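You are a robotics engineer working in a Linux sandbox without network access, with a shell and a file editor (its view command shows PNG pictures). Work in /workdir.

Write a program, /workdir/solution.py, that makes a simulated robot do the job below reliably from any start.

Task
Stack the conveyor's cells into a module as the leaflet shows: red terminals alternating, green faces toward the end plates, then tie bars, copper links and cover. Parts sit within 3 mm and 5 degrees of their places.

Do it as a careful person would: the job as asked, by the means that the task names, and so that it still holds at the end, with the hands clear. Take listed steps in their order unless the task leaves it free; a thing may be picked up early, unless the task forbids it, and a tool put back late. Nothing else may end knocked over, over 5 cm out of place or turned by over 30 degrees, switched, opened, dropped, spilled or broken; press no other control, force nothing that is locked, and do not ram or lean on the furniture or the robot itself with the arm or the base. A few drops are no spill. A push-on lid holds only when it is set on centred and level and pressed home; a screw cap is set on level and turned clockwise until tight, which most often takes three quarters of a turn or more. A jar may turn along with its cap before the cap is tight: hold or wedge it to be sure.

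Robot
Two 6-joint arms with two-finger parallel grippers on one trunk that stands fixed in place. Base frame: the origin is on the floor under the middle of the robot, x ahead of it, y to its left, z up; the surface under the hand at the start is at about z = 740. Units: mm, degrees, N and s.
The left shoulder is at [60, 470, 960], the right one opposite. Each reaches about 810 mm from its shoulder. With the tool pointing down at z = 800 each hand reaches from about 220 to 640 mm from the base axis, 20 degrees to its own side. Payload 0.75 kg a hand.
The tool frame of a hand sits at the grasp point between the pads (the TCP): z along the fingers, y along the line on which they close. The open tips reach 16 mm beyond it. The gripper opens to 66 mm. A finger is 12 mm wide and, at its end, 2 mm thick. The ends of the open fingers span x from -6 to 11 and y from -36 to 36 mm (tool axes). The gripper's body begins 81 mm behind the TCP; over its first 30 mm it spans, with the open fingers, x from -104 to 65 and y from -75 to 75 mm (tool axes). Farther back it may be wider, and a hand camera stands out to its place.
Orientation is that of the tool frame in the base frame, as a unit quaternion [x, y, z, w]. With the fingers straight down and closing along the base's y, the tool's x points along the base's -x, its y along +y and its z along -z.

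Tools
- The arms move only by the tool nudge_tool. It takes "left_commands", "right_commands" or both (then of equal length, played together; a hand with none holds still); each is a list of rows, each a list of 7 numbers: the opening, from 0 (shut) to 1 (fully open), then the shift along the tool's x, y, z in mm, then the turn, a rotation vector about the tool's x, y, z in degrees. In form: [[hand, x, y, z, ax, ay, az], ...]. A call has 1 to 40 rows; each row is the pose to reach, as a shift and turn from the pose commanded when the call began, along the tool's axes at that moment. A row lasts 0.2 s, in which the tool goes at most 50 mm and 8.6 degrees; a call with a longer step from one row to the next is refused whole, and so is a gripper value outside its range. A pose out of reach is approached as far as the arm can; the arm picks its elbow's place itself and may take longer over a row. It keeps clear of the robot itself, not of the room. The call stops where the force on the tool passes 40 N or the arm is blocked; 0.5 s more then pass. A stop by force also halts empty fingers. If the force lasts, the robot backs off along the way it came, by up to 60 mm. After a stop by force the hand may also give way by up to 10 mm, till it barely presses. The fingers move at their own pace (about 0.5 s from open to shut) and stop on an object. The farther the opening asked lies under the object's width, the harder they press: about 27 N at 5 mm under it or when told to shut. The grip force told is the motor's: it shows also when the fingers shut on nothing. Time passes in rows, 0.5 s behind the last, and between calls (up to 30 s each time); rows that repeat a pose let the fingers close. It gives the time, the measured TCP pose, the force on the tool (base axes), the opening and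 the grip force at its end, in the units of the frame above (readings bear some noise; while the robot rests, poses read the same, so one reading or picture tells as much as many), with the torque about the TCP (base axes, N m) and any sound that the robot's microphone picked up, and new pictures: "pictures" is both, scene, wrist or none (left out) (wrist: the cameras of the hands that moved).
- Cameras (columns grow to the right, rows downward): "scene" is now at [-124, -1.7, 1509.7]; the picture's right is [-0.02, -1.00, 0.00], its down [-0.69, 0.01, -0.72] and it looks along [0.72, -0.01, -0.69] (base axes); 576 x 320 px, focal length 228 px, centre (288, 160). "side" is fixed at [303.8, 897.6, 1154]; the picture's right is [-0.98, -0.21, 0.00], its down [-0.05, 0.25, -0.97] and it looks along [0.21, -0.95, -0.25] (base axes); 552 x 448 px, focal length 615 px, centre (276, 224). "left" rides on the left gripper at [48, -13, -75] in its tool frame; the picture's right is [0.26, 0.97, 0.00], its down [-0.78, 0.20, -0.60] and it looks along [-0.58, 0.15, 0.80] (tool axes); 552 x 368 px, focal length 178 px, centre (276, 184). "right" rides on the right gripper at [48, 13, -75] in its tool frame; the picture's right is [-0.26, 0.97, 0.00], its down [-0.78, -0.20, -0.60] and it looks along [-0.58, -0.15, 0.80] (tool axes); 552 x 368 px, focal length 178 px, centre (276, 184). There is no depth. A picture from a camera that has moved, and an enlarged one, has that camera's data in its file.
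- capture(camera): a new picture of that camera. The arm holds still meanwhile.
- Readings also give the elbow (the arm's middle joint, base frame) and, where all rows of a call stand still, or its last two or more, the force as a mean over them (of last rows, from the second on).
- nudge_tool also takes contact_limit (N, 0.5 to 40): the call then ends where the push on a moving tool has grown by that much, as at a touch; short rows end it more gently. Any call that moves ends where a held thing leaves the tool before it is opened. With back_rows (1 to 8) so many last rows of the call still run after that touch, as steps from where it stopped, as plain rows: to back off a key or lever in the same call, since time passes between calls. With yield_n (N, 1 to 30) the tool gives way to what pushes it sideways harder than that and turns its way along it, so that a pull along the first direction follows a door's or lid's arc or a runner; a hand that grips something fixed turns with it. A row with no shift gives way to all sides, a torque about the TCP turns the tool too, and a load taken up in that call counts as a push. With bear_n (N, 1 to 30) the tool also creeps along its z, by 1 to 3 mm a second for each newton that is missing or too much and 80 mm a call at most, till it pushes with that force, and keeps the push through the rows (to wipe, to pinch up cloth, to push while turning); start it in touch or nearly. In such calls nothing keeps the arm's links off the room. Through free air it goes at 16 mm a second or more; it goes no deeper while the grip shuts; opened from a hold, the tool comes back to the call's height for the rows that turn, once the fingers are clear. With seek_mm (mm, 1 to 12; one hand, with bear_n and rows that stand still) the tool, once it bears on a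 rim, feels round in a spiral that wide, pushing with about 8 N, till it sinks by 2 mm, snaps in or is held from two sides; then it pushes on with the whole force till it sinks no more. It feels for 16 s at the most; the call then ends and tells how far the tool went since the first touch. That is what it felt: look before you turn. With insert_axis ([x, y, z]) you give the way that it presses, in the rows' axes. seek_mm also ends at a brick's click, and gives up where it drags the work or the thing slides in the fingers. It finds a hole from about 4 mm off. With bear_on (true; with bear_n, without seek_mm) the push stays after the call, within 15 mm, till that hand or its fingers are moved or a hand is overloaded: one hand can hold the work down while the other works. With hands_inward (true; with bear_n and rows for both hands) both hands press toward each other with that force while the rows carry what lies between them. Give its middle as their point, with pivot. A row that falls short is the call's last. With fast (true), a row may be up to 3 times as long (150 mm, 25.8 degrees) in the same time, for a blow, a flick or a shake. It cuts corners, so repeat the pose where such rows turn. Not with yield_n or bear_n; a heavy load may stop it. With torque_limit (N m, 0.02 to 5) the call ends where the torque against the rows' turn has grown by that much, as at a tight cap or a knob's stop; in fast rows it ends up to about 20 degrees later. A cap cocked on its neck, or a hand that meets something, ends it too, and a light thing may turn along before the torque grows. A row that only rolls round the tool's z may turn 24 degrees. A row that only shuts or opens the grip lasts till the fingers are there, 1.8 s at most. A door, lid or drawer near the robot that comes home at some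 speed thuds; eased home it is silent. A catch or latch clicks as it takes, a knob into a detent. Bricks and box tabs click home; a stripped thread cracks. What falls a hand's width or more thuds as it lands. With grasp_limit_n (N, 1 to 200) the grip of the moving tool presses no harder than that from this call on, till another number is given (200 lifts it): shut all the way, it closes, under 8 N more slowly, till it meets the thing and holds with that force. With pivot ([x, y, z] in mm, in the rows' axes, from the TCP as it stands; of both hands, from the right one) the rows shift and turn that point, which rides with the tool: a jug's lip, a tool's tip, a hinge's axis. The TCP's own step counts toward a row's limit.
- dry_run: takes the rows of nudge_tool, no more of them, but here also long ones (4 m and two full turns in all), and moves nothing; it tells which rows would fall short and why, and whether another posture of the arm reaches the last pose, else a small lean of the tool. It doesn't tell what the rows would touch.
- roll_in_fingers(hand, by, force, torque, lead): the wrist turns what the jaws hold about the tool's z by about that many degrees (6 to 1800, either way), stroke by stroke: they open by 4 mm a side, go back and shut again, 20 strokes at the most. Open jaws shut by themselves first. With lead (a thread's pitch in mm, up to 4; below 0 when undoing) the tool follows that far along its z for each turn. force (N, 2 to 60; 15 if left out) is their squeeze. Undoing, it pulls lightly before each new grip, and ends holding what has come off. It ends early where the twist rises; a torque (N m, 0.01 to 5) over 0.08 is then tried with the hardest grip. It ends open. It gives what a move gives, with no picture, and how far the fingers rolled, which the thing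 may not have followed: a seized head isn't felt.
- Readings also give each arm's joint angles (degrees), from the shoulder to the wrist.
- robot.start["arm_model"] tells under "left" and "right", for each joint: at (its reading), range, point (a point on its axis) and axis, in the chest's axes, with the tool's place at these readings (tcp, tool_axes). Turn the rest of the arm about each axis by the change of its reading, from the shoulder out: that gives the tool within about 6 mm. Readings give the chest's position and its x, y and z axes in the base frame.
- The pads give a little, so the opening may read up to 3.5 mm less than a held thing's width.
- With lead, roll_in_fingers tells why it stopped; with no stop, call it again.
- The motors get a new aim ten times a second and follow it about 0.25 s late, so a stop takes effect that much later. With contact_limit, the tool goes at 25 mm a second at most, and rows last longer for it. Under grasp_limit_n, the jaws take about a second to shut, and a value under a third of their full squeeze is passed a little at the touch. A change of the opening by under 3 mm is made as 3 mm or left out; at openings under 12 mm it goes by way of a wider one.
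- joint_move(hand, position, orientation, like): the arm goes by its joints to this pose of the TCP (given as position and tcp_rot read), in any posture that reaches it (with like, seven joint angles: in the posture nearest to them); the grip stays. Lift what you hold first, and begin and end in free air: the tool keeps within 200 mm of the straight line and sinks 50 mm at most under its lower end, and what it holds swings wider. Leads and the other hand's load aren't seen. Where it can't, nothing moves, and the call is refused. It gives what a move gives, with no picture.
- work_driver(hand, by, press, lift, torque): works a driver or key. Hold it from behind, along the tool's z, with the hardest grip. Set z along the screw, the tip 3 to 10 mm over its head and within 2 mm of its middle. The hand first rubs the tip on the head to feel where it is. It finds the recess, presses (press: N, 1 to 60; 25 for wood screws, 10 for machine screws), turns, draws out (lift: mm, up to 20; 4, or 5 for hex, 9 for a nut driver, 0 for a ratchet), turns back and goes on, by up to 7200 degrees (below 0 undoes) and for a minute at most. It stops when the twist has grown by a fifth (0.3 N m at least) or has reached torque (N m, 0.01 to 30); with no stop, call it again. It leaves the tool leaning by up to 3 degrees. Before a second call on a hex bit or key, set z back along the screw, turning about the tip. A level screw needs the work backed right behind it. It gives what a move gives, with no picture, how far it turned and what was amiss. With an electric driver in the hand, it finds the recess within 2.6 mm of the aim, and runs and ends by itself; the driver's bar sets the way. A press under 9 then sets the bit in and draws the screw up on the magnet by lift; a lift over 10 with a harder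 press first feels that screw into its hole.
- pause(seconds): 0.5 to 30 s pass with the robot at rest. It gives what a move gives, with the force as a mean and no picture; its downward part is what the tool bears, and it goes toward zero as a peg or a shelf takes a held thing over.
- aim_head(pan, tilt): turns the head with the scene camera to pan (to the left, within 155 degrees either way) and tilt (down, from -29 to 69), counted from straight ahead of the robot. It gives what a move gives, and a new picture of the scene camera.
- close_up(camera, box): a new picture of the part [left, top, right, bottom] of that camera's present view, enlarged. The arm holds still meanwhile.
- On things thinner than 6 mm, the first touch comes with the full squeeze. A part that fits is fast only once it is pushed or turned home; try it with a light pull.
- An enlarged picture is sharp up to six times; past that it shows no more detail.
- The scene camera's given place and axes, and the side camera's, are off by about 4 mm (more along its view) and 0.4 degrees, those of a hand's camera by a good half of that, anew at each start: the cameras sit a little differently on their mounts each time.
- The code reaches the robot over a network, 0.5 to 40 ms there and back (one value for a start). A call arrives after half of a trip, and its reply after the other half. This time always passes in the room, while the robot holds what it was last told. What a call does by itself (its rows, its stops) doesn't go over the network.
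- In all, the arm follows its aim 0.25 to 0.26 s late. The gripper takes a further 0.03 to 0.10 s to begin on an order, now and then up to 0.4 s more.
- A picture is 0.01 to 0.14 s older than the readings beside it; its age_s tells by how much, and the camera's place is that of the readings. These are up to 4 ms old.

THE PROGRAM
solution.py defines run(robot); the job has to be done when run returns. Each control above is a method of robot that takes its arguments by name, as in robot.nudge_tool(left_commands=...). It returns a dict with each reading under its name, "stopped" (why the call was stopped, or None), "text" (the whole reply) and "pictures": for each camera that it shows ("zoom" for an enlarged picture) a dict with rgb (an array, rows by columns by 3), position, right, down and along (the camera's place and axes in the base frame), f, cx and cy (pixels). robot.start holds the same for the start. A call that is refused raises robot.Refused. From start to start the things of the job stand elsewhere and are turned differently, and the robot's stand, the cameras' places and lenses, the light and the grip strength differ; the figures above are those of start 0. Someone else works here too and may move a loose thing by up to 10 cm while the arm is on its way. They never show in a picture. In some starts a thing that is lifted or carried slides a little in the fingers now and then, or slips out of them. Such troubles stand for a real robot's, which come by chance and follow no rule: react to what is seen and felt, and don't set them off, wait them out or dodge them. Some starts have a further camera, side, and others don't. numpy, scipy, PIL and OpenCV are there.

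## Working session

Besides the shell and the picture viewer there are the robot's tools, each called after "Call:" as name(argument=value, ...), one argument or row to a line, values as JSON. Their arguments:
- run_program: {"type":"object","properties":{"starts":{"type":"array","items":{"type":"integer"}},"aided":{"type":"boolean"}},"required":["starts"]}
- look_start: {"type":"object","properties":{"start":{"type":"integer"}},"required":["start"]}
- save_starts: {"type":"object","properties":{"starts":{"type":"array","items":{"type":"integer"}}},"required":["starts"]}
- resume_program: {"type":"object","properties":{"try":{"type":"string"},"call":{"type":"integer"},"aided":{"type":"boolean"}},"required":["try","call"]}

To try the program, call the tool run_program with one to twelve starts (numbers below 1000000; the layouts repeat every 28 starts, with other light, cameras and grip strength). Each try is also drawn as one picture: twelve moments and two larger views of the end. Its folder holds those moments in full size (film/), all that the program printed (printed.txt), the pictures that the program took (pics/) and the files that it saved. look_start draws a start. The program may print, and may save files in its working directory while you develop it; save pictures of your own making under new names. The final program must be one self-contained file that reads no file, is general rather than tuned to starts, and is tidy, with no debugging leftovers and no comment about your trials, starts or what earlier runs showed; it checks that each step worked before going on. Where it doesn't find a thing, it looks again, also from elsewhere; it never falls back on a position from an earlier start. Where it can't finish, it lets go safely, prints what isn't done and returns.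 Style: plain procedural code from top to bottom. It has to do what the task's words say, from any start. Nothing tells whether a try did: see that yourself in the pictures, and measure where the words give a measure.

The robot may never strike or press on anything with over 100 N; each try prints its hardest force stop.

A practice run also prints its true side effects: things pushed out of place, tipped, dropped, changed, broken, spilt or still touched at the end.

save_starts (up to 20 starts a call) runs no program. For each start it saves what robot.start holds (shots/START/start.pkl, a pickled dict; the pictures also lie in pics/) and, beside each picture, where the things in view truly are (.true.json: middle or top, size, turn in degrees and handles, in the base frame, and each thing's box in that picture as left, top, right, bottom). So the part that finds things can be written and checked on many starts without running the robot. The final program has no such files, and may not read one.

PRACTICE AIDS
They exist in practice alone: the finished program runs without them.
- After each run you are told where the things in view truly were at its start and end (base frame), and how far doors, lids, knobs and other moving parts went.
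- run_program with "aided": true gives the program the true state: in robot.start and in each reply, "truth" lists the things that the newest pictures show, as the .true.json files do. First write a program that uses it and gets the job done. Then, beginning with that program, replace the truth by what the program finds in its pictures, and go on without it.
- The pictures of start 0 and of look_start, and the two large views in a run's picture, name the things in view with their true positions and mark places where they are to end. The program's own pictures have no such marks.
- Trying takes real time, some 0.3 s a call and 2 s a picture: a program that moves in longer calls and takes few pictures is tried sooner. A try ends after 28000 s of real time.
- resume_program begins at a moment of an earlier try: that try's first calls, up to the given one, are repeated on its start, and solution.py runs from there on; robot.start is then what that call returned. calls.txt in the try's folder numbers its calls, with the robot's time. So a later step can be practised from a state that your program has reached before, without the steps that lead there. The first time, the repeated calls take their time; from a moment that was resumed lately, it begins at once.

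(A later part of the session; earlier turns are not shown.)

```bash
cd /workdir && cat job.py find.py
```

```text
from find import *

def tilted(home, angle):
    """A cell leaning away from its neighbour on its far edge, which leaves room for the finger between them."""
    edge = home[:3, 3] + 13.25 * Y
    return pose(edge, turn(-angle * X)) @ pose(-edge) @ home

def slots(job):
    """The module's places in the leaflet's order. A part meets its guides at the heights of the `entries`,
    is let go at one of the `seats` and comes to rest at one of the `homes`."""
    def slot(kind, place, yaw, entries, tolerance, centring, aside=0, holders=(), half=0, green=False):
        homes = [pose(place, turn(angle * Z)) for angle in ([yaw] if kind is CELL else [yaw, yaw + 180])]
        seats = [tilted(homes[0], angle) for angle in (8.5, 11)] if kind is CELL else homes
        return SimpleNamespace(kind=kind, homes=job.base.pose @ homes, seats=job.base.pose @ seats, entries=entries, tolerance=tolerance, centring=centring,
                               aside=aside, green=green, holders=holders, points=apply(job.base.pose @ homes[0], [(-half, 0, 15), (half, 0, 15)]))
    plates = [slot(PLATE, (0, side * PLATE_Y, FLOOR), 0, [POSTS], (1, 0.4, 1.2, 0.6, 0.6, 0.3), (0.6, 1.5, 1.5, 1.5, 1, 1), 12 * side) for side in (-1, 1)]
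    cells = [slot(CELL, (0, (k - 3.5) * PITCH, FLOOR), 0 if k % 2 else 180, [POSTS, RAILS] if k == 7 else [RAILS], (0.4, 1.5, 1.2, 1, 0.5, 0.6),
                  (1, 0.45, 1.5, 1, 1, 0.5), 14, green=k in (0, 7)) for k in range(8)]
    bars = [slot(BAR, (x, 0, FLOOR + DECK), 90, [16], (0.4, 0.4, 1.2, 0.4, 1, 0.25), (0.6, 0.6, 1.5, 0.6, 1.5, 0.4), holders=(0, 9), half=PLATE_Y) for x in (26, -26)]
    links = [slot(LINK, (-56 if k % 2 else 56, (k - 3) * PITCH, FLOOR + 95.3), 90, [8.5], (0.5, 0.5, 1.2, 2, 2, 1.5), (0.55, 0.55, 1.5, 2, 2, 1.5),
                  holders=(k + 1, k + 2), half=PITCH / 2) for k in (6, 4, 2, 0, 5, 3, 1)]
    cover = slot(COVER, (0, 0, FLOOR + DECK - 1), 90, [13], (0.4, 0.4, 1.2, 0.4, 0.6, 0.25), (0.6, 0.6, 1.5, 0.6, 1, 0.4), holders=(0, 9), half=PLATE_Y)
    return [plates[0], *cells, plates[1], *bars, *links, cover]

def finished(job):
    """The cells and plates that are still to come, in their places."""
    return [part(slot.kind, slot.homes[0]) for slot in job.slots[len(job.stack):10]]

def next_slot(job, thing):
    return next(slot for slot in job.slots[len(job.stack):] + job.slots if slot.kind is thing.kind and slot.green == thing.green)

def obstacle(boxes, T):
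    return part(SimpleNamespace(body=np.array(boxes), boxes=np.array(boxes)), T)

def at_home(thing):
    miss = difference(thing.pose, thing.home)
    return np.hypot(*miss[:2]) < 2.7 and abs(miss[5]) < 4

def check(job, arm, thing, slot):
    """Makes sure that a part is in its place, by a second look if the first leaves doubt. One that can't be bettered stays."""
    things, thing.moved = [thing] + (job.stack[:-4:-1] if len(job.stack) < 10 else slot.mates), True
    seen = inspect(job, arm, things)
    if not (seen and at_home(thing)) and attempt(view_from, job, arm, thing.home[:3, 3], 0, 10, 0, 200):
        thing.pose = thing.home
        seen = inspect(job, arm, things)
    if not seen:
        lose(job, thing)
        raise Mishap(f'the {thing.kind.name} is not seen in its place')
    need(at_home(thing) or thing.kind is CELL or len(thing.failures) > 1 or plan(job, thing, slot, job.things).cost > 15,
         f'the {thing.kind.name} is off its place')

def carry(job, thing, leg, slot):
    """Carries out a planned leg. A part that comes to its seat joins the stack if it is then seen to be in its place."""
    arm = leg.arm
    print('PLAN', desc(job, thing, leg), thing.kind.name, thing.pose[:3, 3])  #dbg
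    make_room(job, arm)
    if leg.grasp.index < 0:
        return stand_up(job, arm, thing, leg.grasp, leg.slip)
    take(job, arm, thing, leg.grasp)
    if np.abs(difference(arm.grip, inv(leg.grasp.hold))[3:]).max() > 4:
        leg = plan(job, thing, *leg.task)
        need(leg.cost < np.inf, f'there is no way on for the {thing.kind.name} as it lies in the fingers')
        print('ANEW', desc(job, thing, leg))  #dbg
    if not leg.last:
        return set_down(job, arm, leg.goal, leg.dragged)
    insert(job, arm, slot, leg.goal)
    check(job, arm, thing, slot)
    thing.fixed = True
    job.stack.append(thing)

def put_aside(job, arm):
    """Empties a hand: on a free spot, else where its thing was taken from, else right below."""
    if arm.held and not slipped(arm):
        leg = plan(job, arm.held, next_slot(job, arm.held), job.things, [job.base])
        if leg.cost < np.inf and not leg.dragged:
            attempt(set_down, job, arm, leg.goal)
    if arm.held and not slipped(arm):
        attempt(set_down, job, arm, arm.source)
    if arm.held:
        attempt(give_up, job, arm)

def transfer(job, thing, leg, slot=None):
    """Tries a leg. After a mishap it empties the hand and looks for what is lost."""
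    if not attempt(carry, job, thing, leg, slot):
        print('FAILED')  #dbg
        thing.failures.append((leg.arm.name, leg.grasp.index))
        put_aside(job, leg.arm)
    leg.arm.offset = pose()
    if not job.searched:
        search(job)

def move_aside(job, thing, rooms):
    """Moves a loose thing away if it reaches into one of the rooms. Tells whether it went about that."""
    if not hidden(thing.pose[:3, 3] + 900 * Z, outline(thing), solids(rooms)).any():
        return False
    leg = plan(job, thing, next_slot(job, thing), job.things, [job.base] + ([] if thing.kind is CELL else finished(job)), rooms)
    if leg.cost < np.inf:
        transfer(job, thing, leg)
    return leg.cost < np.inf

def clear_way(job, thing, slot, cost):
    """Moves one of the loose things aside that lie in a slot, or that bar an easier way of a thing to it. Tells whether there was one."""
    others = [other for other in apart_from(job.things, thing) if not other.fixed]
    if any(move_aside(job, other, [obstacle(thing.kind.body + [[-8], [8]], slot.seats[0])]) for other in others):
        return True
    movable = [other for other in others if other.kind is LINK or other.kind is CELL and cost == np.inf]
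    if cost < 12 or thing.kind is LINK or (easier := plan(job, thing, slot, apart_from(job.things, *movable))).cost >= cost - 2:
        return False
    rooms = [obstacle(thing.kind.body + [[-22], [22]], moved(easier.goal, share * difference(thing.pose, easier.goal))) for share in np.linspace(0, 1, 8)]
    rooms += [obstacle(boxes + [[-20], [20]], thing.pose @ easier.grasp.reach) for boxes in (HAND_BOXES, np.array([((0, -20, -70), (0, 20, 0))]))]
    return any(move_aside(job, other, rooms if other.kind is CELL else rooms[:1]) for other in movable)

def prepare(job):
    """Brings forward the parts that the stack of cells would shut off, and keeps the table before it free."""
    front = obstacle([((-300, -100, 0), (100, 200, 5))], job.base.pose)
    for slot in job.slots[9], job.slots[10], job.slots[12], job.slots[-1]:
        stack = finished(job)[:8 if slot.kind is PLATE else 9]
        for thing in loose(job, slot.kind):
            for _ in range(4):
                waiting = plan(job, thing, slot, apart_from(job.things, *loose(job, CELL)) + stack).cost
                leg = plan(job, thing, slot, job.things, stack + [front]) if waiting > 9 and not job.lost else None
                print('  prepare', thing.kind.name, round(waiting, 1), leg and round(leg.cost, 1))  #dbg
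                if leg is None or leg.cost > waiting - 1 or leg.cost == np.inf:
                    break
                transfer(job, thing, leg)

def choose(job, slot):
    """The loose parts that suit a slot, with their first legs, as far as needed to find an easy one. Parts under way come first."""
    front, choices = job.base.pose[:2, 3] - (150, 0), []
    for thing in sorted(loose(job, slot.kind), key=lambda thing: (not thing.moved, np.linalg.norm(thing.pose[:2, 3] - front))):
        if thing.green == slot.green and not (choices and choices[-1][1].cost < 12):
            choices.append((thing, plan(job, thing, slot, job.things)))
    return choices

def fill(job, slot):
    """Brings the part that is easiest to fetch to a slot, trying anew after mishaps. Tells whether it is seated."""
    slot.mates, count = [job.stack[k] for k in slot.holders], len(job.stack)
    for _ in range(14):
        if not job.searched or not any(thing.green == slot.green for thing in loose(job, slot.kind)):
            search(job)
        choices = choose(job, slot)
        if not choices or slot.kind is CELL and job.greens < 2:
            return False
        thing, leg = min(choices, key=lambda choice: choice[1].cost)
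        if clear_way(job, thing, slot, leg.cost):
            continue
        if leg.cost == np.inf:
            print('NO PLAN', thing.kind.name, thing.pose[:3, 3])  #dbg
            return False
        transfer(job, thing, leg, slot)
        if len(job.stack) > count:
            return True
    return False

def get_ready(job):
    """Clears the view, finds the parts and measures the arms against them."""
    for arm in job.arms:
        jump(job, arm, arm.q - (0, 10, -4, 0, 0, 0))
        arm.parked = jump(job, arm, reading_for(arm, park_pose(arm)))
        attempt(park, job, arm)
    need(any(survey(job, pan, tilt) for pan, tilt in ((-14, 48), (10, 44), (-38, 44))), 'the fixture and the cells are not seen')
    cells, job.slots = loose(job, CELL), slots(job)
    job.searched = not job.lost and job.greens == 2
    mark(job, 'seen')  #dbg
    if LAST < 0: return  #dbg
    marks = [(cells, pose(np.mean([cell.pose[:3, 3] for cell in cells], 0))), ([job.base], job.base.pose)]
    for arm, order in zip(job.arms, (marks, marks[::-1])):
        need(any(calibrate(job, arm, *mark) for mark in order), f'the {arm.name} camera does not show enough')

def build(job):
    """Fills the slots in their order."""
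    for slot in job.slots[len(job.stack):]:
        if len(job.stack) >= LAST: return  #dbg
        mark(job, 's%d' % len(job.stack))  #dbg
        if len(job.stack) == 1:
            prepare(job)
            mark(job, 'p')  #dbg
        need(fill(job, slot), f'no {slot.kind.name} could be put in its place')

def run(robot):
    arms = [new_arm(hand, as_picture(robot.start['pictures'][hand])) for hand in SIDE]
    job = SimpleNamespace(robot=robot, arms=arms, things=[], furniture=[(pose(), np.array([ROBOT_DECK]))], stack=[], misses=[])
    mark(job, 'start')  #dbg
    note(job, robot.start)
    if not attempt(get_ready, job):
        print('Not done: nothing was stacked.')
        return
    go_on(job)  #dbg
def go_on(job):  #dbg
    if not attempt(build, job):
        print('Not done, as these parts are missing:', ', '.join(slot.kind.name for slot in job.slots[len(job.stack):]))
    for arm in job.arms:
        put_aside(job, arm)
        attempt(park, job, arm)
LAST = 20  #dbg
def desc(job,thing,leg):  #dbg
    if leg.grasp.index<0: return 'RISE %s c%.0f h%d slip %d'%(leg.arm.name[0],leg.cost,leg.grasp.index,leg.slip)  #dbg
    qa=reading_for(leg.arm,thing.pose@leg.grasp.reach); qb=reading_for(leg.arm,leg.goal@leg.grasp.hold); w=thing.kind.weight  #dbg
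    lean=np.degrees(np.arccos(-leg.grasp.hold[2,2])); ask=np.linalg.norm(rotvec((inv(leg.grasp.hold)@leg.grasp.reach)[:3,:3]))  #dbg
    return '%s c%.0f '%(leg.arm.name[0],leg.cost)+'DRAG'*leg.dragged+'L%.0f%s%s q%.0f%s>%.0f%s%s'%(lean,'x' if not leg.grasp.seats else '','a%.0f'%ask if ask>1 else '',qa[1],'H'*int(too_heavy(qa,w+.5)),qb[1],'H'*int(too_heavy(qb,w+.5)),('t%.0f/%.0f'%(np.degrees(np.arccos(leg.goal[2,2])),qb[2]) if thing.kind is CELL else '') if leg.last else '(%.0f,%.0f,%.0f)'%tuple(leg.goal[:3,3]-job.base.pose[:3,3]))  #dbg
from hand import *
PARTS = ((CELL, 8), (PLATE, 2), (COVER, 1), (BAR, 2), (LINK, 7))
VIEWS = [(0, 0, 0, 220), (60, 25, 0, 200), (120, 10, 20, 200), (60, 0, -20, 180), (0, 35, 0, 260), (-60, 10, 20, 200), (-120, 20, -20, 200), (-60, 0, 0, 260)]

def view_from(job, arm, middle, yaw, lean, roll, height):
    """Takes the hand to where its camera looks down on a point."""
    out = unit((middle - shoulder(arm.name)) * [1, 1, 0])
    R = turn(lean * np.cross(out, Z) + roll * out) @ turn((yaw + np.degrees(np.arctan2(out[1], out[0]))) * Z) @ DOWN
    ray = R @ (-0.3, 0, 1)
    T = pose(middle + ray * (max(middle[2] + height, TABLE + 260) - middle[2]) / ray[2] - R @ MOUNT[arm.name][:3, 3], R)
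    T[2, 3] = max(T[2, 3], TABLE + 205)
    poses = pose(np.outer(np.arange(0, 200, 8), -out)) @ T
    easy = strain(reading_for(arm, poses)) < -4
    need(easy.any(), 'the viewpoint is out of reach')
    make_room(job, arm)
    travel(job, arm, poses[easy.argmax()])

def calibrate(job, arm, things, origin):
    """Finds the arm's errors from pictures of things whose places are known. Tells whether enough of them served."""
    model, sights = group(things, origin), []
    corners = apply(origin, model.edges[::10, :3])

    def misses(error):
        return np.concatenate([error / ERRORS] + [root @ difference(seen, camera(arm, q, error)) for q, seen, root in sights])
    for view in VIEWS:
        if not attempt(view_from, job, arm, np.r_[corners[:, :2].mean(0), np.median(corners[:, 2])], *view):
            continue
        pic = wrist_picture(job, arm, corners, 30)
        fitted, share, information = best_fit([pic], model, origin, doubt(pic, origin), solids(apart_from(job.things, *things)))
        print(' ', arm.name, round(share, 2), difference(fitted, origin).round(1))  #dbg
        if share > 0.5:
            A = lever(origin[:3, 3] - pic['pose'][:3, 3])
            cov = np.linalg.inv(A.T @ information @ A + 1e-4 * np.eye(6)) + spread(0.3, 0.1)
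            sights.append((arm.q, origin @ inv(fitted) @ pic['pose'], np.linalg.cholesky(np.linalg.inv(cov)).T))
            result = least_squares(misses, arm.error, loss='soft_l1', f_scale=2)
            arm.error, arm.spread = result.x, np.linalg.inv(result.jac.T @ result.jac)
    print(arm.error.round(2), misses(arm.error)[15:].std())  #dbg
    return len(sights) >= 3

def overview(job):
    return scene_pictures(job, apply(job.base.pose, [(0, 390, 100), (50, 0, 20), (30, -400, 0)]), 850)

def work_area(job):
    return job.base.pose[:2, 3] - (260, 700), job.base.pose[:2, 3] + (380, 700)

def mark_green(job, pics):
    """Takes the two cells whose sides have shown the most green for the green ones."""
    for cell, pic in product(loose(job, CELL), pics):
        points, eye = apply(cell.pose, list(product((-50, -25, 0, 25, 50), [14], (55, 65, 74)))), pic['pose'][:3, 3]
        if unit(eye - points[0]) @ cell.pose[:3, 1] > 0.25:
            cell.olive = max(cell.olive, (colour_at([pic], points, COLOURS.index('olive')) * ~hidden(eye, points, solids(job.things))).mean())
    cells = sorted((thing for thing in job.things + job.lost if thing.kind is CELL), key=lambda cell: -cell.olive)
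    for rank, cell in enumerate(cells):
        cell.green = rank < 2 and cell.olive > 0.3
    job.greens = sum(cell.green for cell in cells)

def survey(job, pan, tilt):
    """Finds the fixture and the parts by the scene camera. Tells whether it saw the fixture and the conveyor's cells."""
    job.scene = {**as_picture(job.robot.aim_head(pan=pan, tilt=tilt)['pictures']['scene']), 'doubt': spread(5, 0.4)}
    job.things, job.lost = detect([job.scene], BASE, TABLE, ((150, -800), (900, 600)), 1), []
    if not job.things:
        return False
    base = job.base = job.things[0]
    pics = scene_pictures(job, [base.pose[:3, 3] + (0, 15, 20)], 450)
    T = best_fit(pics, BASE, base.pose, doubt(pics[0], base.pose))[0]
    base.pose, base.fixed = upright(T, TABLE), True
    job.scene.update(pose=base.pose @ inv(T) @ job.scene['pose'], doubt=spread(1, 0.08))
    pics = overview(job)
    for kind, count in PARTS:
        found = detect(pics, kind, BELT if kind is CELL else TABLE, work_area(job), count, job.things)
        print(kind.name, len(found))  #dbg
        job.things += found
        job.lost += [part(kind, base.pose @ pose((200, -100, 0))) for _ in range(count - len(found))]
    if len(loose(job, CELL)) < 5:
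        return False
    mark_green(job, pics)
    furnish(job, loose(job, CELL))
    return True

def furnish(job, cells):
    """Marks out the conveyor with its end stop, the leaflet behind the parts, and the free table top."""
    frame = job.base.pose
    belt = apply(inv(frame), np.vstack([outline(cell) for cell in cells]))
    parts = apply(inv(frame), np.vstack([outline(thing) for thing in job.things if thing.kind is not CELL]))
    back = max(parts[parts[:, 1] > -200, 0].max(), 230)
    leaflet = [((back + 10 + x, -220, 0), (back + 40 + x, 320, 1.5 * x)) for x in range(0, 200, 10)]
    lo, hi = job.conveyor = np.array([belt.min(0) - (45, 32, 50), np.r_[belt.max(0)[:2] + (45, 60), belt[:, 2].min() + 8]])
    job.furniture.append((frame, np.array([job.conveyor, (lo, (hi[0], lo[1] + 28, hi[2] + 12))] + leaflet)))
    row = [cell.pose[1, 3] for cell in cells]
    lanes = [cell.pose @ pose((x, 0, 0), turn(yaw * Z)) for cell in cells for x in range(-75, 76, 25) for yaw in (0, 180)]
    job.lanes = np.array([lane for lane in lanes if min(row) - 5 < lane[1, 3] < max(row) + 5])
    xs = np.arange(-112, -300, -3)
    uv = np.rint(project(job.scene, apply(frame, list(product(xs, range(-300, 101, 20), [0]))))).astype(int).clip(0, 2 * job.scene['centre'].astype(int))
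    shade = np.median(job.scene['smooth'][uv[:, 1], uv[:, 0]].sum(1).reshape(len(xs), -1), 1)
    job.table = np.array([(xs[(shade[2:] - shade[:-2]).argmin()] + 12, parts[:, 1].min()), (back, parts[:, 1].max())])
    print('table', job.table.round().tolist(), 'green', [round(float(cell.olive), 2) for cell in cells])  #dbg

def discredit(job, kind, T):
    """What the merit of a find loses because a close look has shown no such thing there."""
    return 0.2 * sum(miss.kind is kind and np.linalg.norm((miss.pose - T)[:3, 3]) < 12 for miss in job.misses)

def regain(job, thing, T):
    print('FOUND', thing.kind.name, T[:3, 3], round(lean_of(T)), difference(T, thing.pose))  #dbg
    thing.pose, thing.merit, job.things, job.lost = T, 1, job.things + [thing], apart_from(job.lost, thing)

def track_down(job, pics, thing):
    """Looks for a lost thing round its last place: standing level or tilted or, if it is tall, toppled to either side."""
    kind, below = thing.kind, upright(thing.pose, level_under(job, thing.pose))
    for play, angles in (0.3, [0]), (5, [0, -90, 90] if kind.hinges else [0]):
        finds = [(merit - discredit(job, kind, T), T) for angle in angles for merit, T in trace(pics, kind, tipped(kind, below, angle), play, solids(job.things))
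                 if not any(other.kind is kind and same(kind, other.pose, T) for other in job.things)]
        merit, T = max(finds, key=lambda find: find[0], default=(0, None))
        print('  trace', play, round(merit, 2))  #dbg
        if merit > (kind.share + 0.08 if play > 1 else max(kind.share + 0.08, 0.72)):
            return regain(job, thing, T if lean_of(T) > 2 else upright(T, T[2, 3]))

def recognise(job, pics):
    """Gives the lost parts the places at which the pictures show new things of their kinds."""
    for thing in job.lost:
        if thing.merit:
            track_down(job, pics, thing)
    for (kind, _), level in product(PARTS, (TABLE, BELT, TABLE + FLOOR, TABLE + FLOOR + 95)):
        count = sum(thing.kind is kind for thing in job.lost)
        for new in detect(pics, kind, level, work_area(job), count + 1, job.things) if count else ():
            lost = [thing for thing in job.lost if thing.kind is kind]
            if lost and abs(level_under(job, new.pose) - level) < 5 and new.merit - discredit(job, kind, new.pose) > 0.9 * kind.share:
                regain(job, min(lost, key=lambda thing: np.linalg.norm(thing.pose[:2, 3] - new.pose[:2, 3])), new.pose)
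    mark_green(job, pics)

def search(job):
    """Looks for lost parts and for the green faces: by the scene camera, then by the hands' cameras from several sides."""
    job.searched = True
    for arm in job.arms:
        attempt(park, job, arm)
    recognise(job, overview(job))
    places = apply(job.base.pose, list(product((200, -100), (-350, -100, 150, 400), [0])))
    hint = upright(job.lost[-1].pose, TABLE)[:3, 3] if job.lost else job.lanes[:, :3, 3].mean(0)
    for view, middle in product(VIEWS[::2], sorted([hint, *places], key=lambda place: np.linalg.norm(place - hint))):
        arm = min(job.arms, key=lambda arm: np.linalg.norm(shoulder(arm.name) - middle))
        if (job.lost or job.greens < 2) and attempt(view_from, job, arm, middle, *view[:3], 300):
            recognise(job, [wrist_picture(job, arm, middle[None], 600)])
```

```bash
cd /workdir && cat see.py models.py arm.py
```

```text
from models import *

def colour_maps(pic):
    """How well each pixel shows each of COLOURS, with the table taken as white."""
    if 'maps' not in pic:
        some = pic['smooth'][::4, ::4].reshape(-1, 3)
        some = some[(np.ptp(some, axis=1) < 0.3 * some.max(1)) & (some.max(1) > 60)]
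        white = np.median(some[some.sum(1) >= np.median(some.sum(1))], 0) if len(some) > 50 else np.full(3, 180.0)
        r, g, b = np.moveaxis(pic['smooth'] / white, 2, 0)
        top = np.maximum.reduce([r, g, b]) + 0.05

        def above(value, level, soft=0.1):
            return np.clip((value - level) / soft + 0.5, 0, 1)
        warm, pale = (g - b) / top, 1 - above((top - 0.05 - np.minimum.reduce([r, g, b])) / top, 0.3)
        pic['maps'] = np.stack([above((r - g) / top, 0.3) * (1 - above(warm, 0.12)),
                                above((r - b) / top, 0.24) * above(warm, 0.06, 0.06) * above((r - g) / top, 0.08),
                                above((g - r) / top, 0.3) * above(b / g.clip(0.1), 0.75) * above(warm, -0.03),
                                1 - above(top, 0.36, 0.12), above(top, 0.33) * (1 - above(top, 0.72, 0.2)) * pale,
                                above(warm, 0.08) * above(r / g.clip(0.1), 0.65), above((b - r) / top, 0.3) * above(-warm, 0.05), 1 - above(top, 0.78, 0.2)], 2)
        if 'mask' in pic:
            pic['maps'][pic['mask']] = 0
    return pic['maps']

def colour_at(pics, points, colour):
    """The strength of a colour at points in space, by the picture that shows it best."""
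    best = 0
    for pic in pics:
        maps, uv = colour_maps(pic), np.rint(project(pic, points)).astype(int)
        inside = ((uv >= 0) & (uv < maps.shape[1::-1])).all(-1)
        best = np.maximum(best, inside * maps[uv[..., 1] * inside, uv[..., 0] * inside, colour])
    return best

def doubt(pic, T):
    """Covariance of where a thing at T appears, from that of the camera's pose."""
    A = lever(T[:3, 3] - pic['pose'][:3, 3])
    return A @ pic['doubt'] @ A.T

def candidates(pics, kind, level, area, count, others):
    """Upright poses on a level, within an area (lowest and highest corner), at which the kind's marks show best."""
    anchor, seeds = kind.marks[0, :3], []
    for pic in pics:
        rows, columns = np.nonzero(colour_maps(pic)[..., int(kind.marks[0, 3])] > 0.5)
        pixels = np.c_[columns, rows]
        seeds.append(on_level(pic, pixels[rays(pic, pixels)[:, 2] < -0.2], level + anchor[2]))
    seeds = np.vstack(seeds)
    seeds = seeds[((seeds[:, :2] > area[0]) & (seeds[:, :2] < area[1])).all(1)]
    seeds = seeds[np.unique(np.rint(seeds[:, :2] / 4) @ [1, 1000], return_index=True)[1]]
    seeds = seeds[~hidden(pics[0]['pose'][:3, 3], seeds, [(T, boxes + [[-2], [2]]) for T, boxes in others])]
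    found = []
    for yaw in kind.yaws:
        R = turn(yaw * Z)
        score = colour_at(pics, seeds[:, None] + (kind.marks[:, :3] - anchor) @ R.T, kind.marks[:, 3].astype(int)) @ kind.marks[:, 4]
        found.append(np.c_[score, seeds - R @ anchor, np.full(len(seeds), yaw)][score > 0.35])
    found, best = np.vstack(found), []
    while len(found) and len(best) < count:
        top = found[found[:, 0].argmax()]
        best.append((top[0], pose(top[1:4], turn(top[4] * Z))))
        found = found[(np.linalg.norm(found[:, 1:3] - top[1:3], axis=1) > 14) | (np.abs(np.sin(np.radians(found[:, 4] - top[4]))) > 0.4)]
    return best

def part(kind, T, merit=0):
    return SimpleNamespace(kind=kind, pose=T, merit=merit, fixed=False, moved=False, olive=0, green=False, failures=[])

def upright(T, level):
    return pose(np.r_[T[:2, 3], level], turn(np.degrees(np.arctan2(T[1, 0], T[0, 0])) * Z))

def lean_of(T):
    return np.degrees(np.arccos(min(T[2, 2], 1)))

def tipped(kind, T, angle):
    """A pose tipped by an angle over one of the long edges of the foot."""
    edge = np.copysign(kind.boxes[0, 1, 1], -angle) * Y
    return T @ pose(edge, turn(angle * X)) @ pose(-edge)

def solids(things):
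    return [(thing.pose, thing.kind.boxes) for thing in things]

def apart_from(things, *left_out):
    return [thing for thing in things if not any(thing is other for other in left_out)]

def same(kind, A, B):
    """Whether two poses of a kind overlap too much to be two things."""
    return (np.abs(apply(inv(A), B[:3, 3])[:2]) < np.maximum(kind.edges[:, :2].max(0) * [1.2, 1.5], 14)).all()

def detect(pics, kind, level, area, count, known=()):
    """Up to `count` new things of a kind that the pictures show, the surest first."""
    results, others = [], solids(known)
    for score, guess in candidates(pics, kind, level, area, 2 * count + 4, others):
        if any(thing.kind is kind and same(kind, thing.pose, guess) for thing in known):
            continue
        T, share, _ = fit(pics, looks(kind, guess), guess, doubt(pics[0], guess) + spread((4, 4, 0.5), 0.1, 1.5 * (kind.yaws[1] - kind.yaws[0]) ** 0.7), others)
        if share > kind.share:
            results.append(part(kind, upright(T, level), score * share))
    things = []
    for thing in sorted(results, key=lambda thing: -thing.merit):
        if thing.merit > 0.9 * kind.share and not any(same(kind, other.pose, thing.pose) for other in things):
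            things.append(thing)
    return things[:count]

def trace(pics, kind, guess, play, others):
    """The poses, each with its merit, of a thing that may lie far from the guess, and higher or tilted by the play."""
    cov, results = spread((28, 28, play), play, 16), []
    inner = np.array(list(product(*np.linspace(*kind.boxes[0], 6)[1:-1].T)))
    for draw in np.random.default_rng(2).normal(size=(8, 6)) * np.sqrt(np.diag(cov)) * np.linspace(0, 1.4, 8)[:, None]:
        T = fit(pics, looks(kind, guess), moved(guess, draw), cov, others)[0]
        T, share, _ = fit(pics, looks(kind, guess), T, spread((3, 3, play / 2), play / 2, 2), others)
        points = apply(T, inner)
        shown = np.max([colour_at(pics, points, colour) for colour in kind.skin], 0)[~hidden(pics[0]['pose'][:3, 3], points, others)]
        results.append((share * min(shown.sum() / (0.75 * len(shown) + 8), 1) - np.linalg.norm((T - guess)[:3, 3]) / 2500, T))
    return results
from vis import *
DARK, LIGHT, RED, BLUE = (-1, -1, -1), (1, 1, 1), (1, -0.7, -0.7), (-1, -0.1, 0.6)
TEAL, GREEN, COPPER, GOLDEN, ORANGE = (-1, 0.65, 0.3), (-1, 0.3, -0.7), (1, 0, -1), (0.3, 1, -1), (1, -0.1, -1)
COLOURS = ['red', 'copper', 'teal', 'dark', 'grey', 'olive', 'blue', 'dim']
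TABLE, BELT, FLOOR, RAILS, POSTS, DECK, PITCH, PLATE_Y = 740.0, 790.0, 24.0, 13.2, 39.4, 92.5, 26.87, 117.2

def span(sign, a, b):
    return min(sign * a, sign * b), max(sign * a, sign * b)

def base_model():
    """The fixture; its origin lies on the table under the middle of the module."""
    boxes = [((-100.8, -148.6, 0), (100.8, 179.2, 15.6)), ((-74.3, -144.6, 15.6), (74.3, 174.6, FLOOR))]
    edges = [box(*boxes[0], ANY, 8, 1, 0.3, True), box(*boxes[1], TEAL, 5, foot=True)]
    for s in (-1, 1):
        x0, x1 = span(s, 74, 83.4)
        for y0, y1 in ((-PLATE_Y + 13.3, PLATE_Y - 13.3), (PLATE_Y + 13.3, 173)):
            boxes.append(((x0, y0, 15.6), (x1, y1, 37.2)))
            edges.append(box(*boxes[-1], GREEN, 5, 1))
        x0, x1 = span(s, 75.4, 97)
        for y in (-PLATE_Y, PLATE_Y):
            boxes.append(((x0, y - 13.3, 15.6), (x1, y + 13.3, 63.4)))
            edges += [box(*boxes[-1], DARK, 2.5, 1.5), rectangle(*span(s, 75.4, 87.5), y - 4.1, y + 4.1, 63.4, DARK, 2.5)]
    for k in range(8):
        corners = [(-83.5, (k - 3.5) * PITCH + y, z) for y, z in ((-8.6, 19.8), (8.6, 19.8), (8.6, 36.5), (-8.6, 36.5))]
        edges.append(patch(corners, -X, (0.3, -1, -0.1) if k % 2 else (1, -0.6, -0.2), 3, 0.6 if k % 2 else 1))
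    return np.vstack(edges), np.array(boxes)

def cell_model():
    """Origin under the middle, x toward the red terminal; a green face is on the side of +y."""
    boxes = [((-73.8, -13.25, 0), (73.8, 13.25, 91.2))]
    edges = [box(*boxes[0], BLUE, 5, 0.3, 0.7, foot=True),
             rectangle(14.35, 32.1, -8.65, 8.65, 91.2, (1, 1, 0.3), 2.5), rectangle(-11.65, 11.65, -7, 7, 91.2, (-1, 0, 0.5), 2.5)]
    for s in (-1, 1):
        x0, x1 = span(s, 39.6, 72.25)
        boxes += [((x0, -12.15, 91.2), (x1, 12.15, 93.5)), ((56 * s - 9.15, -8.8, 93.5), (56 * s + 9.15, 8.8, 95.35)),
                  ((56 * s - 2.9, -2.9, 95.35), (56 * s + 2.9, 2.9, 103.5))]
        edges += [box(*boxes[-3], RED if s > 0 else DARK, 2.5, 0.5, foot=True),
                  box(*boxes[-2], (-0.2, 1, 1) if s > 0 else LIGHT, 2.5, 0.3, foot=True),
                  line((-39, 12.05 * s, 91.2), (39, 12.05 * s, 91.2), s * Y, Z, Z, (1, 0.4, 0.3), 2.5)]
    return np.vstack(edges), np.array(boxes)

def plate_model():
    """Origin under the middle, x along it."""
    boxes = [((-74, -9, 0), (74, 9, DECK)), ((74, -3, 0), (85.7, 3, 60)), ((-85.7, -3, 0), (-74, 3, 60)), ((-11, -4, DECK), (11, 4, 124.6))]
    edges = [box(*boxes[0], ANY, 5, 0.3, 0.7, True), box(*boxes[1], ANY, 4, 1, 0.7, True), box(*boxes[2], ANY, 4, 1, 0.7, True), box(*boxes[3], ANY, 2.5, 2, 0.7)]
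    for s in (-1, 1):
        boxes.append(((26 * s - 2.6, -2.6, DECK), (26 * s + 2.6, 2.6, 108.5)))
        edges += [rod((26 * s, 0, DECK), 3, 14, ANY, 3, weight=0.5), ring(np.array((0, 4 * s, 112.5)), 3.2, DARK, 12, normal=s * Y),
                  rectangle(36.75 * s, 53.45 * s, -6.3, 6.3, DECK, DARK, 2), rectangle(55.7 * s, 70.4 * s, -6.3, 6.3, DECK, DARK, 2),
                  line((-74, 9 * s, DECK), (74, 9 * s, DECK), s * Y, Z, Z, ANY, 5, 0.7)]
    return np.vstack(edges), np.array(boxes)

def bar_model():
    boxes = [((-128, -7.8, 0), (128, 7.8, 10))]
    edges = [box(*boxes[0], DARK, 3, foot=True)] + [ring(np.array((s * 117.2, 0, 10)), 4, ANY, weight=0.5) for s in (-1, 1)]
    return np.vstack(edges), np.array(boxes)

def link_model(colour):
    sheet = box((-24.5, -10, 0), (24.5, 10, 1.6), colour, 1.5, 0.3, foot=True)
    edges = [sheet[np.abs(sheet[:, 0]) > 5]]
    for s in (-1, 1):
        arch = ring(np.array((0, 10 * s, 5.4)), 5, colour, 24, normal=s * Y)
        arch = arch[arch[:, 2] > 5.5]
        arch[:, 12:15], arch[:, 6:9] = arch[:, 6:9], unit(arch[:, 6:9] + s * Y)
        edges += [hole((13.45 * s, 0, 1.6), 4.5, 1.6, colour, 24), arch]
    return np.vstack(edges), np.array([((-4.8, -10, 0), (4.8, 10, 8)), ((-3, -10, 0), (3, 10, 10))])

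def cover_model():
    boxes = [((-40.4, -9.2, 21.1), (40.4, 9.2, 39.5))]
    edges = [box(*boxes[0], ORANGE, 3, 2, foot=True), box((-133.9, -76.2, 20), (133.9, 76.2, 21.1), ORANGE, 5, foot=True),
             rectangle(-130.3, 130.3, -72.6, 72.6, 21.1, (-1, 0.1, 1), 5)]
    for s in (-1, 1):
        for u in (-1, 1):
            (x0, x1), (y0, y1) = span(s, 110.9, 124.5), span(u, 40.4, 76.3)
            boxes.append(((x0, y0, 0), (x1, y1, 18.5)))
            edges.append(box(*boxes[-1], ORANGE, 3, 0.5, 0.7, True))
    return np.vstack(edges), np.array(boxes)

def marks(colour, weight, xs, ys, zs):
    """Points of a part that show a colour, or with a negative weight must not show it."""
    points = list(product(xs, ys, zs))
    return [(*point, COLOURS.index(colour), weight / len(points)) for point in points]

def kind(name, model, share, yaws, skin, *groups, glass=()):
    """A kind of part. A true fit finds at least `share` of its edges; a search starts from the first of its marks.
    Its `boxes` hide what lies behind them, the first in the colours of its `skin`; its `body` also has what can be seen through."""
    edges, boxes = model
    return SimpleNamespace(name=name, edges=edges, boxes=boxes, body=np.array([*boxes, *glass]), share=share, yaws=yaws,
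                           skin=[COLOURS.index(colour) for colour in skin], marks=np.vstack(groups))

BASE = kind('base', base_model(), 0.55, np.arange(-30, 31, 3), ['teal'],
            marks('teal', 1, (0, -50, 66), (15, -136, -60, 90, 166), [FLOOR]),
            marks('teal', -1, (0, -50, 66), (-154, 186), [FLOOR]), marks('teal', -1, (-88, 100), (-60, 15, 90), [FLOOR]))
CELL = kind('cell', cell_model(), 0.45, np.arange(0, 360, 5), ['blue', 'olive', 'red'],
            marks('red', 0.5, (69, 43), (0, -9, 9), [93.5]), marks('dark', 0.5, (-69, -43), (0, -9, 9), [93.5]),
            marks('dark', -1, (-30, -15, 0), (-6, 6), [91.2]), marks('red', -1, (30, 0, -30), [0], [91.2]))
PLATE = kind('end plate', plate_model(), 0.65, np.arange(0, 360, 4), ['dim'],
             marks('dark', 0.5, (63, 45, -45, -63), [0], [92]), marks('grey', 0.5, (-64, -32, 0, 32, 64), [0], (15, 45, 75)),
             marks('dark', -1, (-15, 15), [0], (80, 92)), marks('grey', -0.3, (-84, 84), [0], (80, 100)))
BAR = kind('tie bar', bar_model(), 0.78, np.arange(0, 180, 2.5), ['dark'],
           marks('dark', 1, (0, -122, -90, -60, -30, 30, 60, 90, 122), [0], [7]),
           marks('dark', -1, (-100, -50, 0, 50, 100), (-17, 17), [5]), marks('dark', -1, (-138, 138), [0], [5]))
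LINK = kind('copper link', link_model(COPPER), 0.6, np.arange(0, 180, 10), ['copper'],
            marks('copper', 0.2, (0, -6, 6), (0, -6, 6), [3]), marks('copper', 0.8, (-21, -11, 11, 21), (-7, 7), [1.6]),
            marks('copper', -1, (-19, 19), (-16, 16), [1.6]), marks('copper', -1, (-31, 31), (-5, 5), [1.6]))
COVER = kind('cover', cover_model(), 0.6, np.arange(0, 180, 4), ['copper'],
             marks('copper', 0.6, (0, -34, -17, 17, 34), [0], [33.5]), marks('copper', 0.4, (-118, 118), (-58, 58), [9.5]),
             marks('copper', -1, (-56, 56), [0], [27.5]), marks('copper', -1, (-25, 25), (-35, 35), [21.5]),
             glass=[((-133.9, -76.2, 18.5), (133.9, 76.2, 21.1))])
LINK_ON_CELLS = SimpleNamespace(edges=link_model(GOLDEN)[0], boxes=LINK.boxes)

def looks(kind, T):
    """The model of a kind at a pose: over the cells' red and black a link shows other colour steps than over the table."""
    return LINK_ON_CELLS if kind is LINK and T[2, 3] > TABLE + 100 else kind
from vis import *
SIDE = {'left': -1, 'right': 1}
LINKS = np.array([(0, 0, 0), (60, 0, 300), (0, 0, 300), (0, 0, 0), (0, 0, 0), (0, 0, 200)], float)
DOWN = turn(180 * Y)

def shoulder(hand):
    return np.array([60, -470 * SIDE[hand], 960.0])

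def chain(hand, q):
    """Tool poses at the joint angles q."""
    T = pose(shoulder(hand))
    for axis, angle, link in zip((SIDE[hand] * Z, Y, Y, SIDE[hand] * Z, Y, SIDE[hand] * Z), np.transpose(q), LINKS):
        T = T @ pose(rotation=turn(np.multiply.outer(angle, axis))) @ pose(link)
    return T

def joints(hand, T):
    """Joint angles for tool poses, with the elbow up."""
    x, y, z = (T[..., :3, 3] - 200 * T[..., :3, 2] - shoulder(hand)).T
    upper, slant = np.hypot(60, 300), np.arctan2(60, 300)
    bend = np.arccos(np.clip((x * x + y * y + z * z - upper ** 2 - 300 ** 2) / (600 * upper), -1, 1))
    swing = np.arctan2(y, x)
    lift = np.arctan2(np.hypot(x, y), z) - np.arctan2(300 * np.sin(bend), upper + 300 * np.cos(bend))
    N = turn(np.multiply.outer(-np.degrees(lift + bend), Y)) @ turn(np.multiply.outer(-np.degrees(swing), Z)) @ T[..., :3, :3]
    wrist = np.arctan2(N[..., 1, 2], N[..., 0, 2]), np.arccos(np.clip(N[..., 2, 2], -1, 1)), np.arctan2(N[..., 2, 1], -N[..., 2, 0])
    return np.degrees([swing, lift - slant, bend + slant, *wrist]).T * [SIDE[hand], 1, 1, SIDE[hand], 1, SIDE[hand]]

def finger(side, gap):
    """Corners of a finger's cross-sections in the tool frame, from the tip up."""
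    return np.array([[(u * width, side * (gap / 2 + y), 16 - up) for u in (-1, 1) for y in (inner, outer)]
                     for up, width, inner, outer in ((0, 6.4, 0, 2.4), (30, 17, 2, 16.5), (52, 25, 4, 24.5), (68, 30, 5, 27), (78, 21, 6, 27))])

@cache
def finger_points(gap):
    """Points on both fingers, densest at the tips."""
    points = []
    for side in (-1, 1):
        corners = finger(side, gap).reshape(5, 12)
        for up in (0, 3, 6, 10, 14, 19, 24, 30, 37, 44, 52, 60, 68, 78):
            a, b, c, d = np.reshape([np.interp(up, (0, 30, 52, 68, 78), column) for column in corners.T], (4, 3))
            points += [np.linspace(a, c, 4 + up // 15), np.linspace(b, d, 4 + up // 15), [(a + b) / 2, (c + d) / 2]]
    return np.vstack(points)

def shell(boxes, spacing):
    """Points on the faces of boxes."""
    points = []
    for lo, hi in np.array(boxes, float):
        grid = np.array(list(product(*(np.linspace(a, b, int((b - a) / spacing) + 2) for a, b in zip(lo, hi)))))
        points.append(grid[((grid == lo) | (grid == hi)).any(1)])
    return np.vstack(points)

HAND_BOXES = np.array([((-22, -75, -100), (22, 75, -72)), ((22, -30, -95), (65, 30, -70)), ((-120, -24, -135), (-45, 24, -89)),
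                       ((-45, -35, -170), (35, 35, -100)), ((-45, -45, -245), (45, 45, -170))], float)
HAND_POINTS = shell(HAND_BOXES, 20)
ROBOT_DECK = ((0, -600, 0), (185, 600, 850))
```

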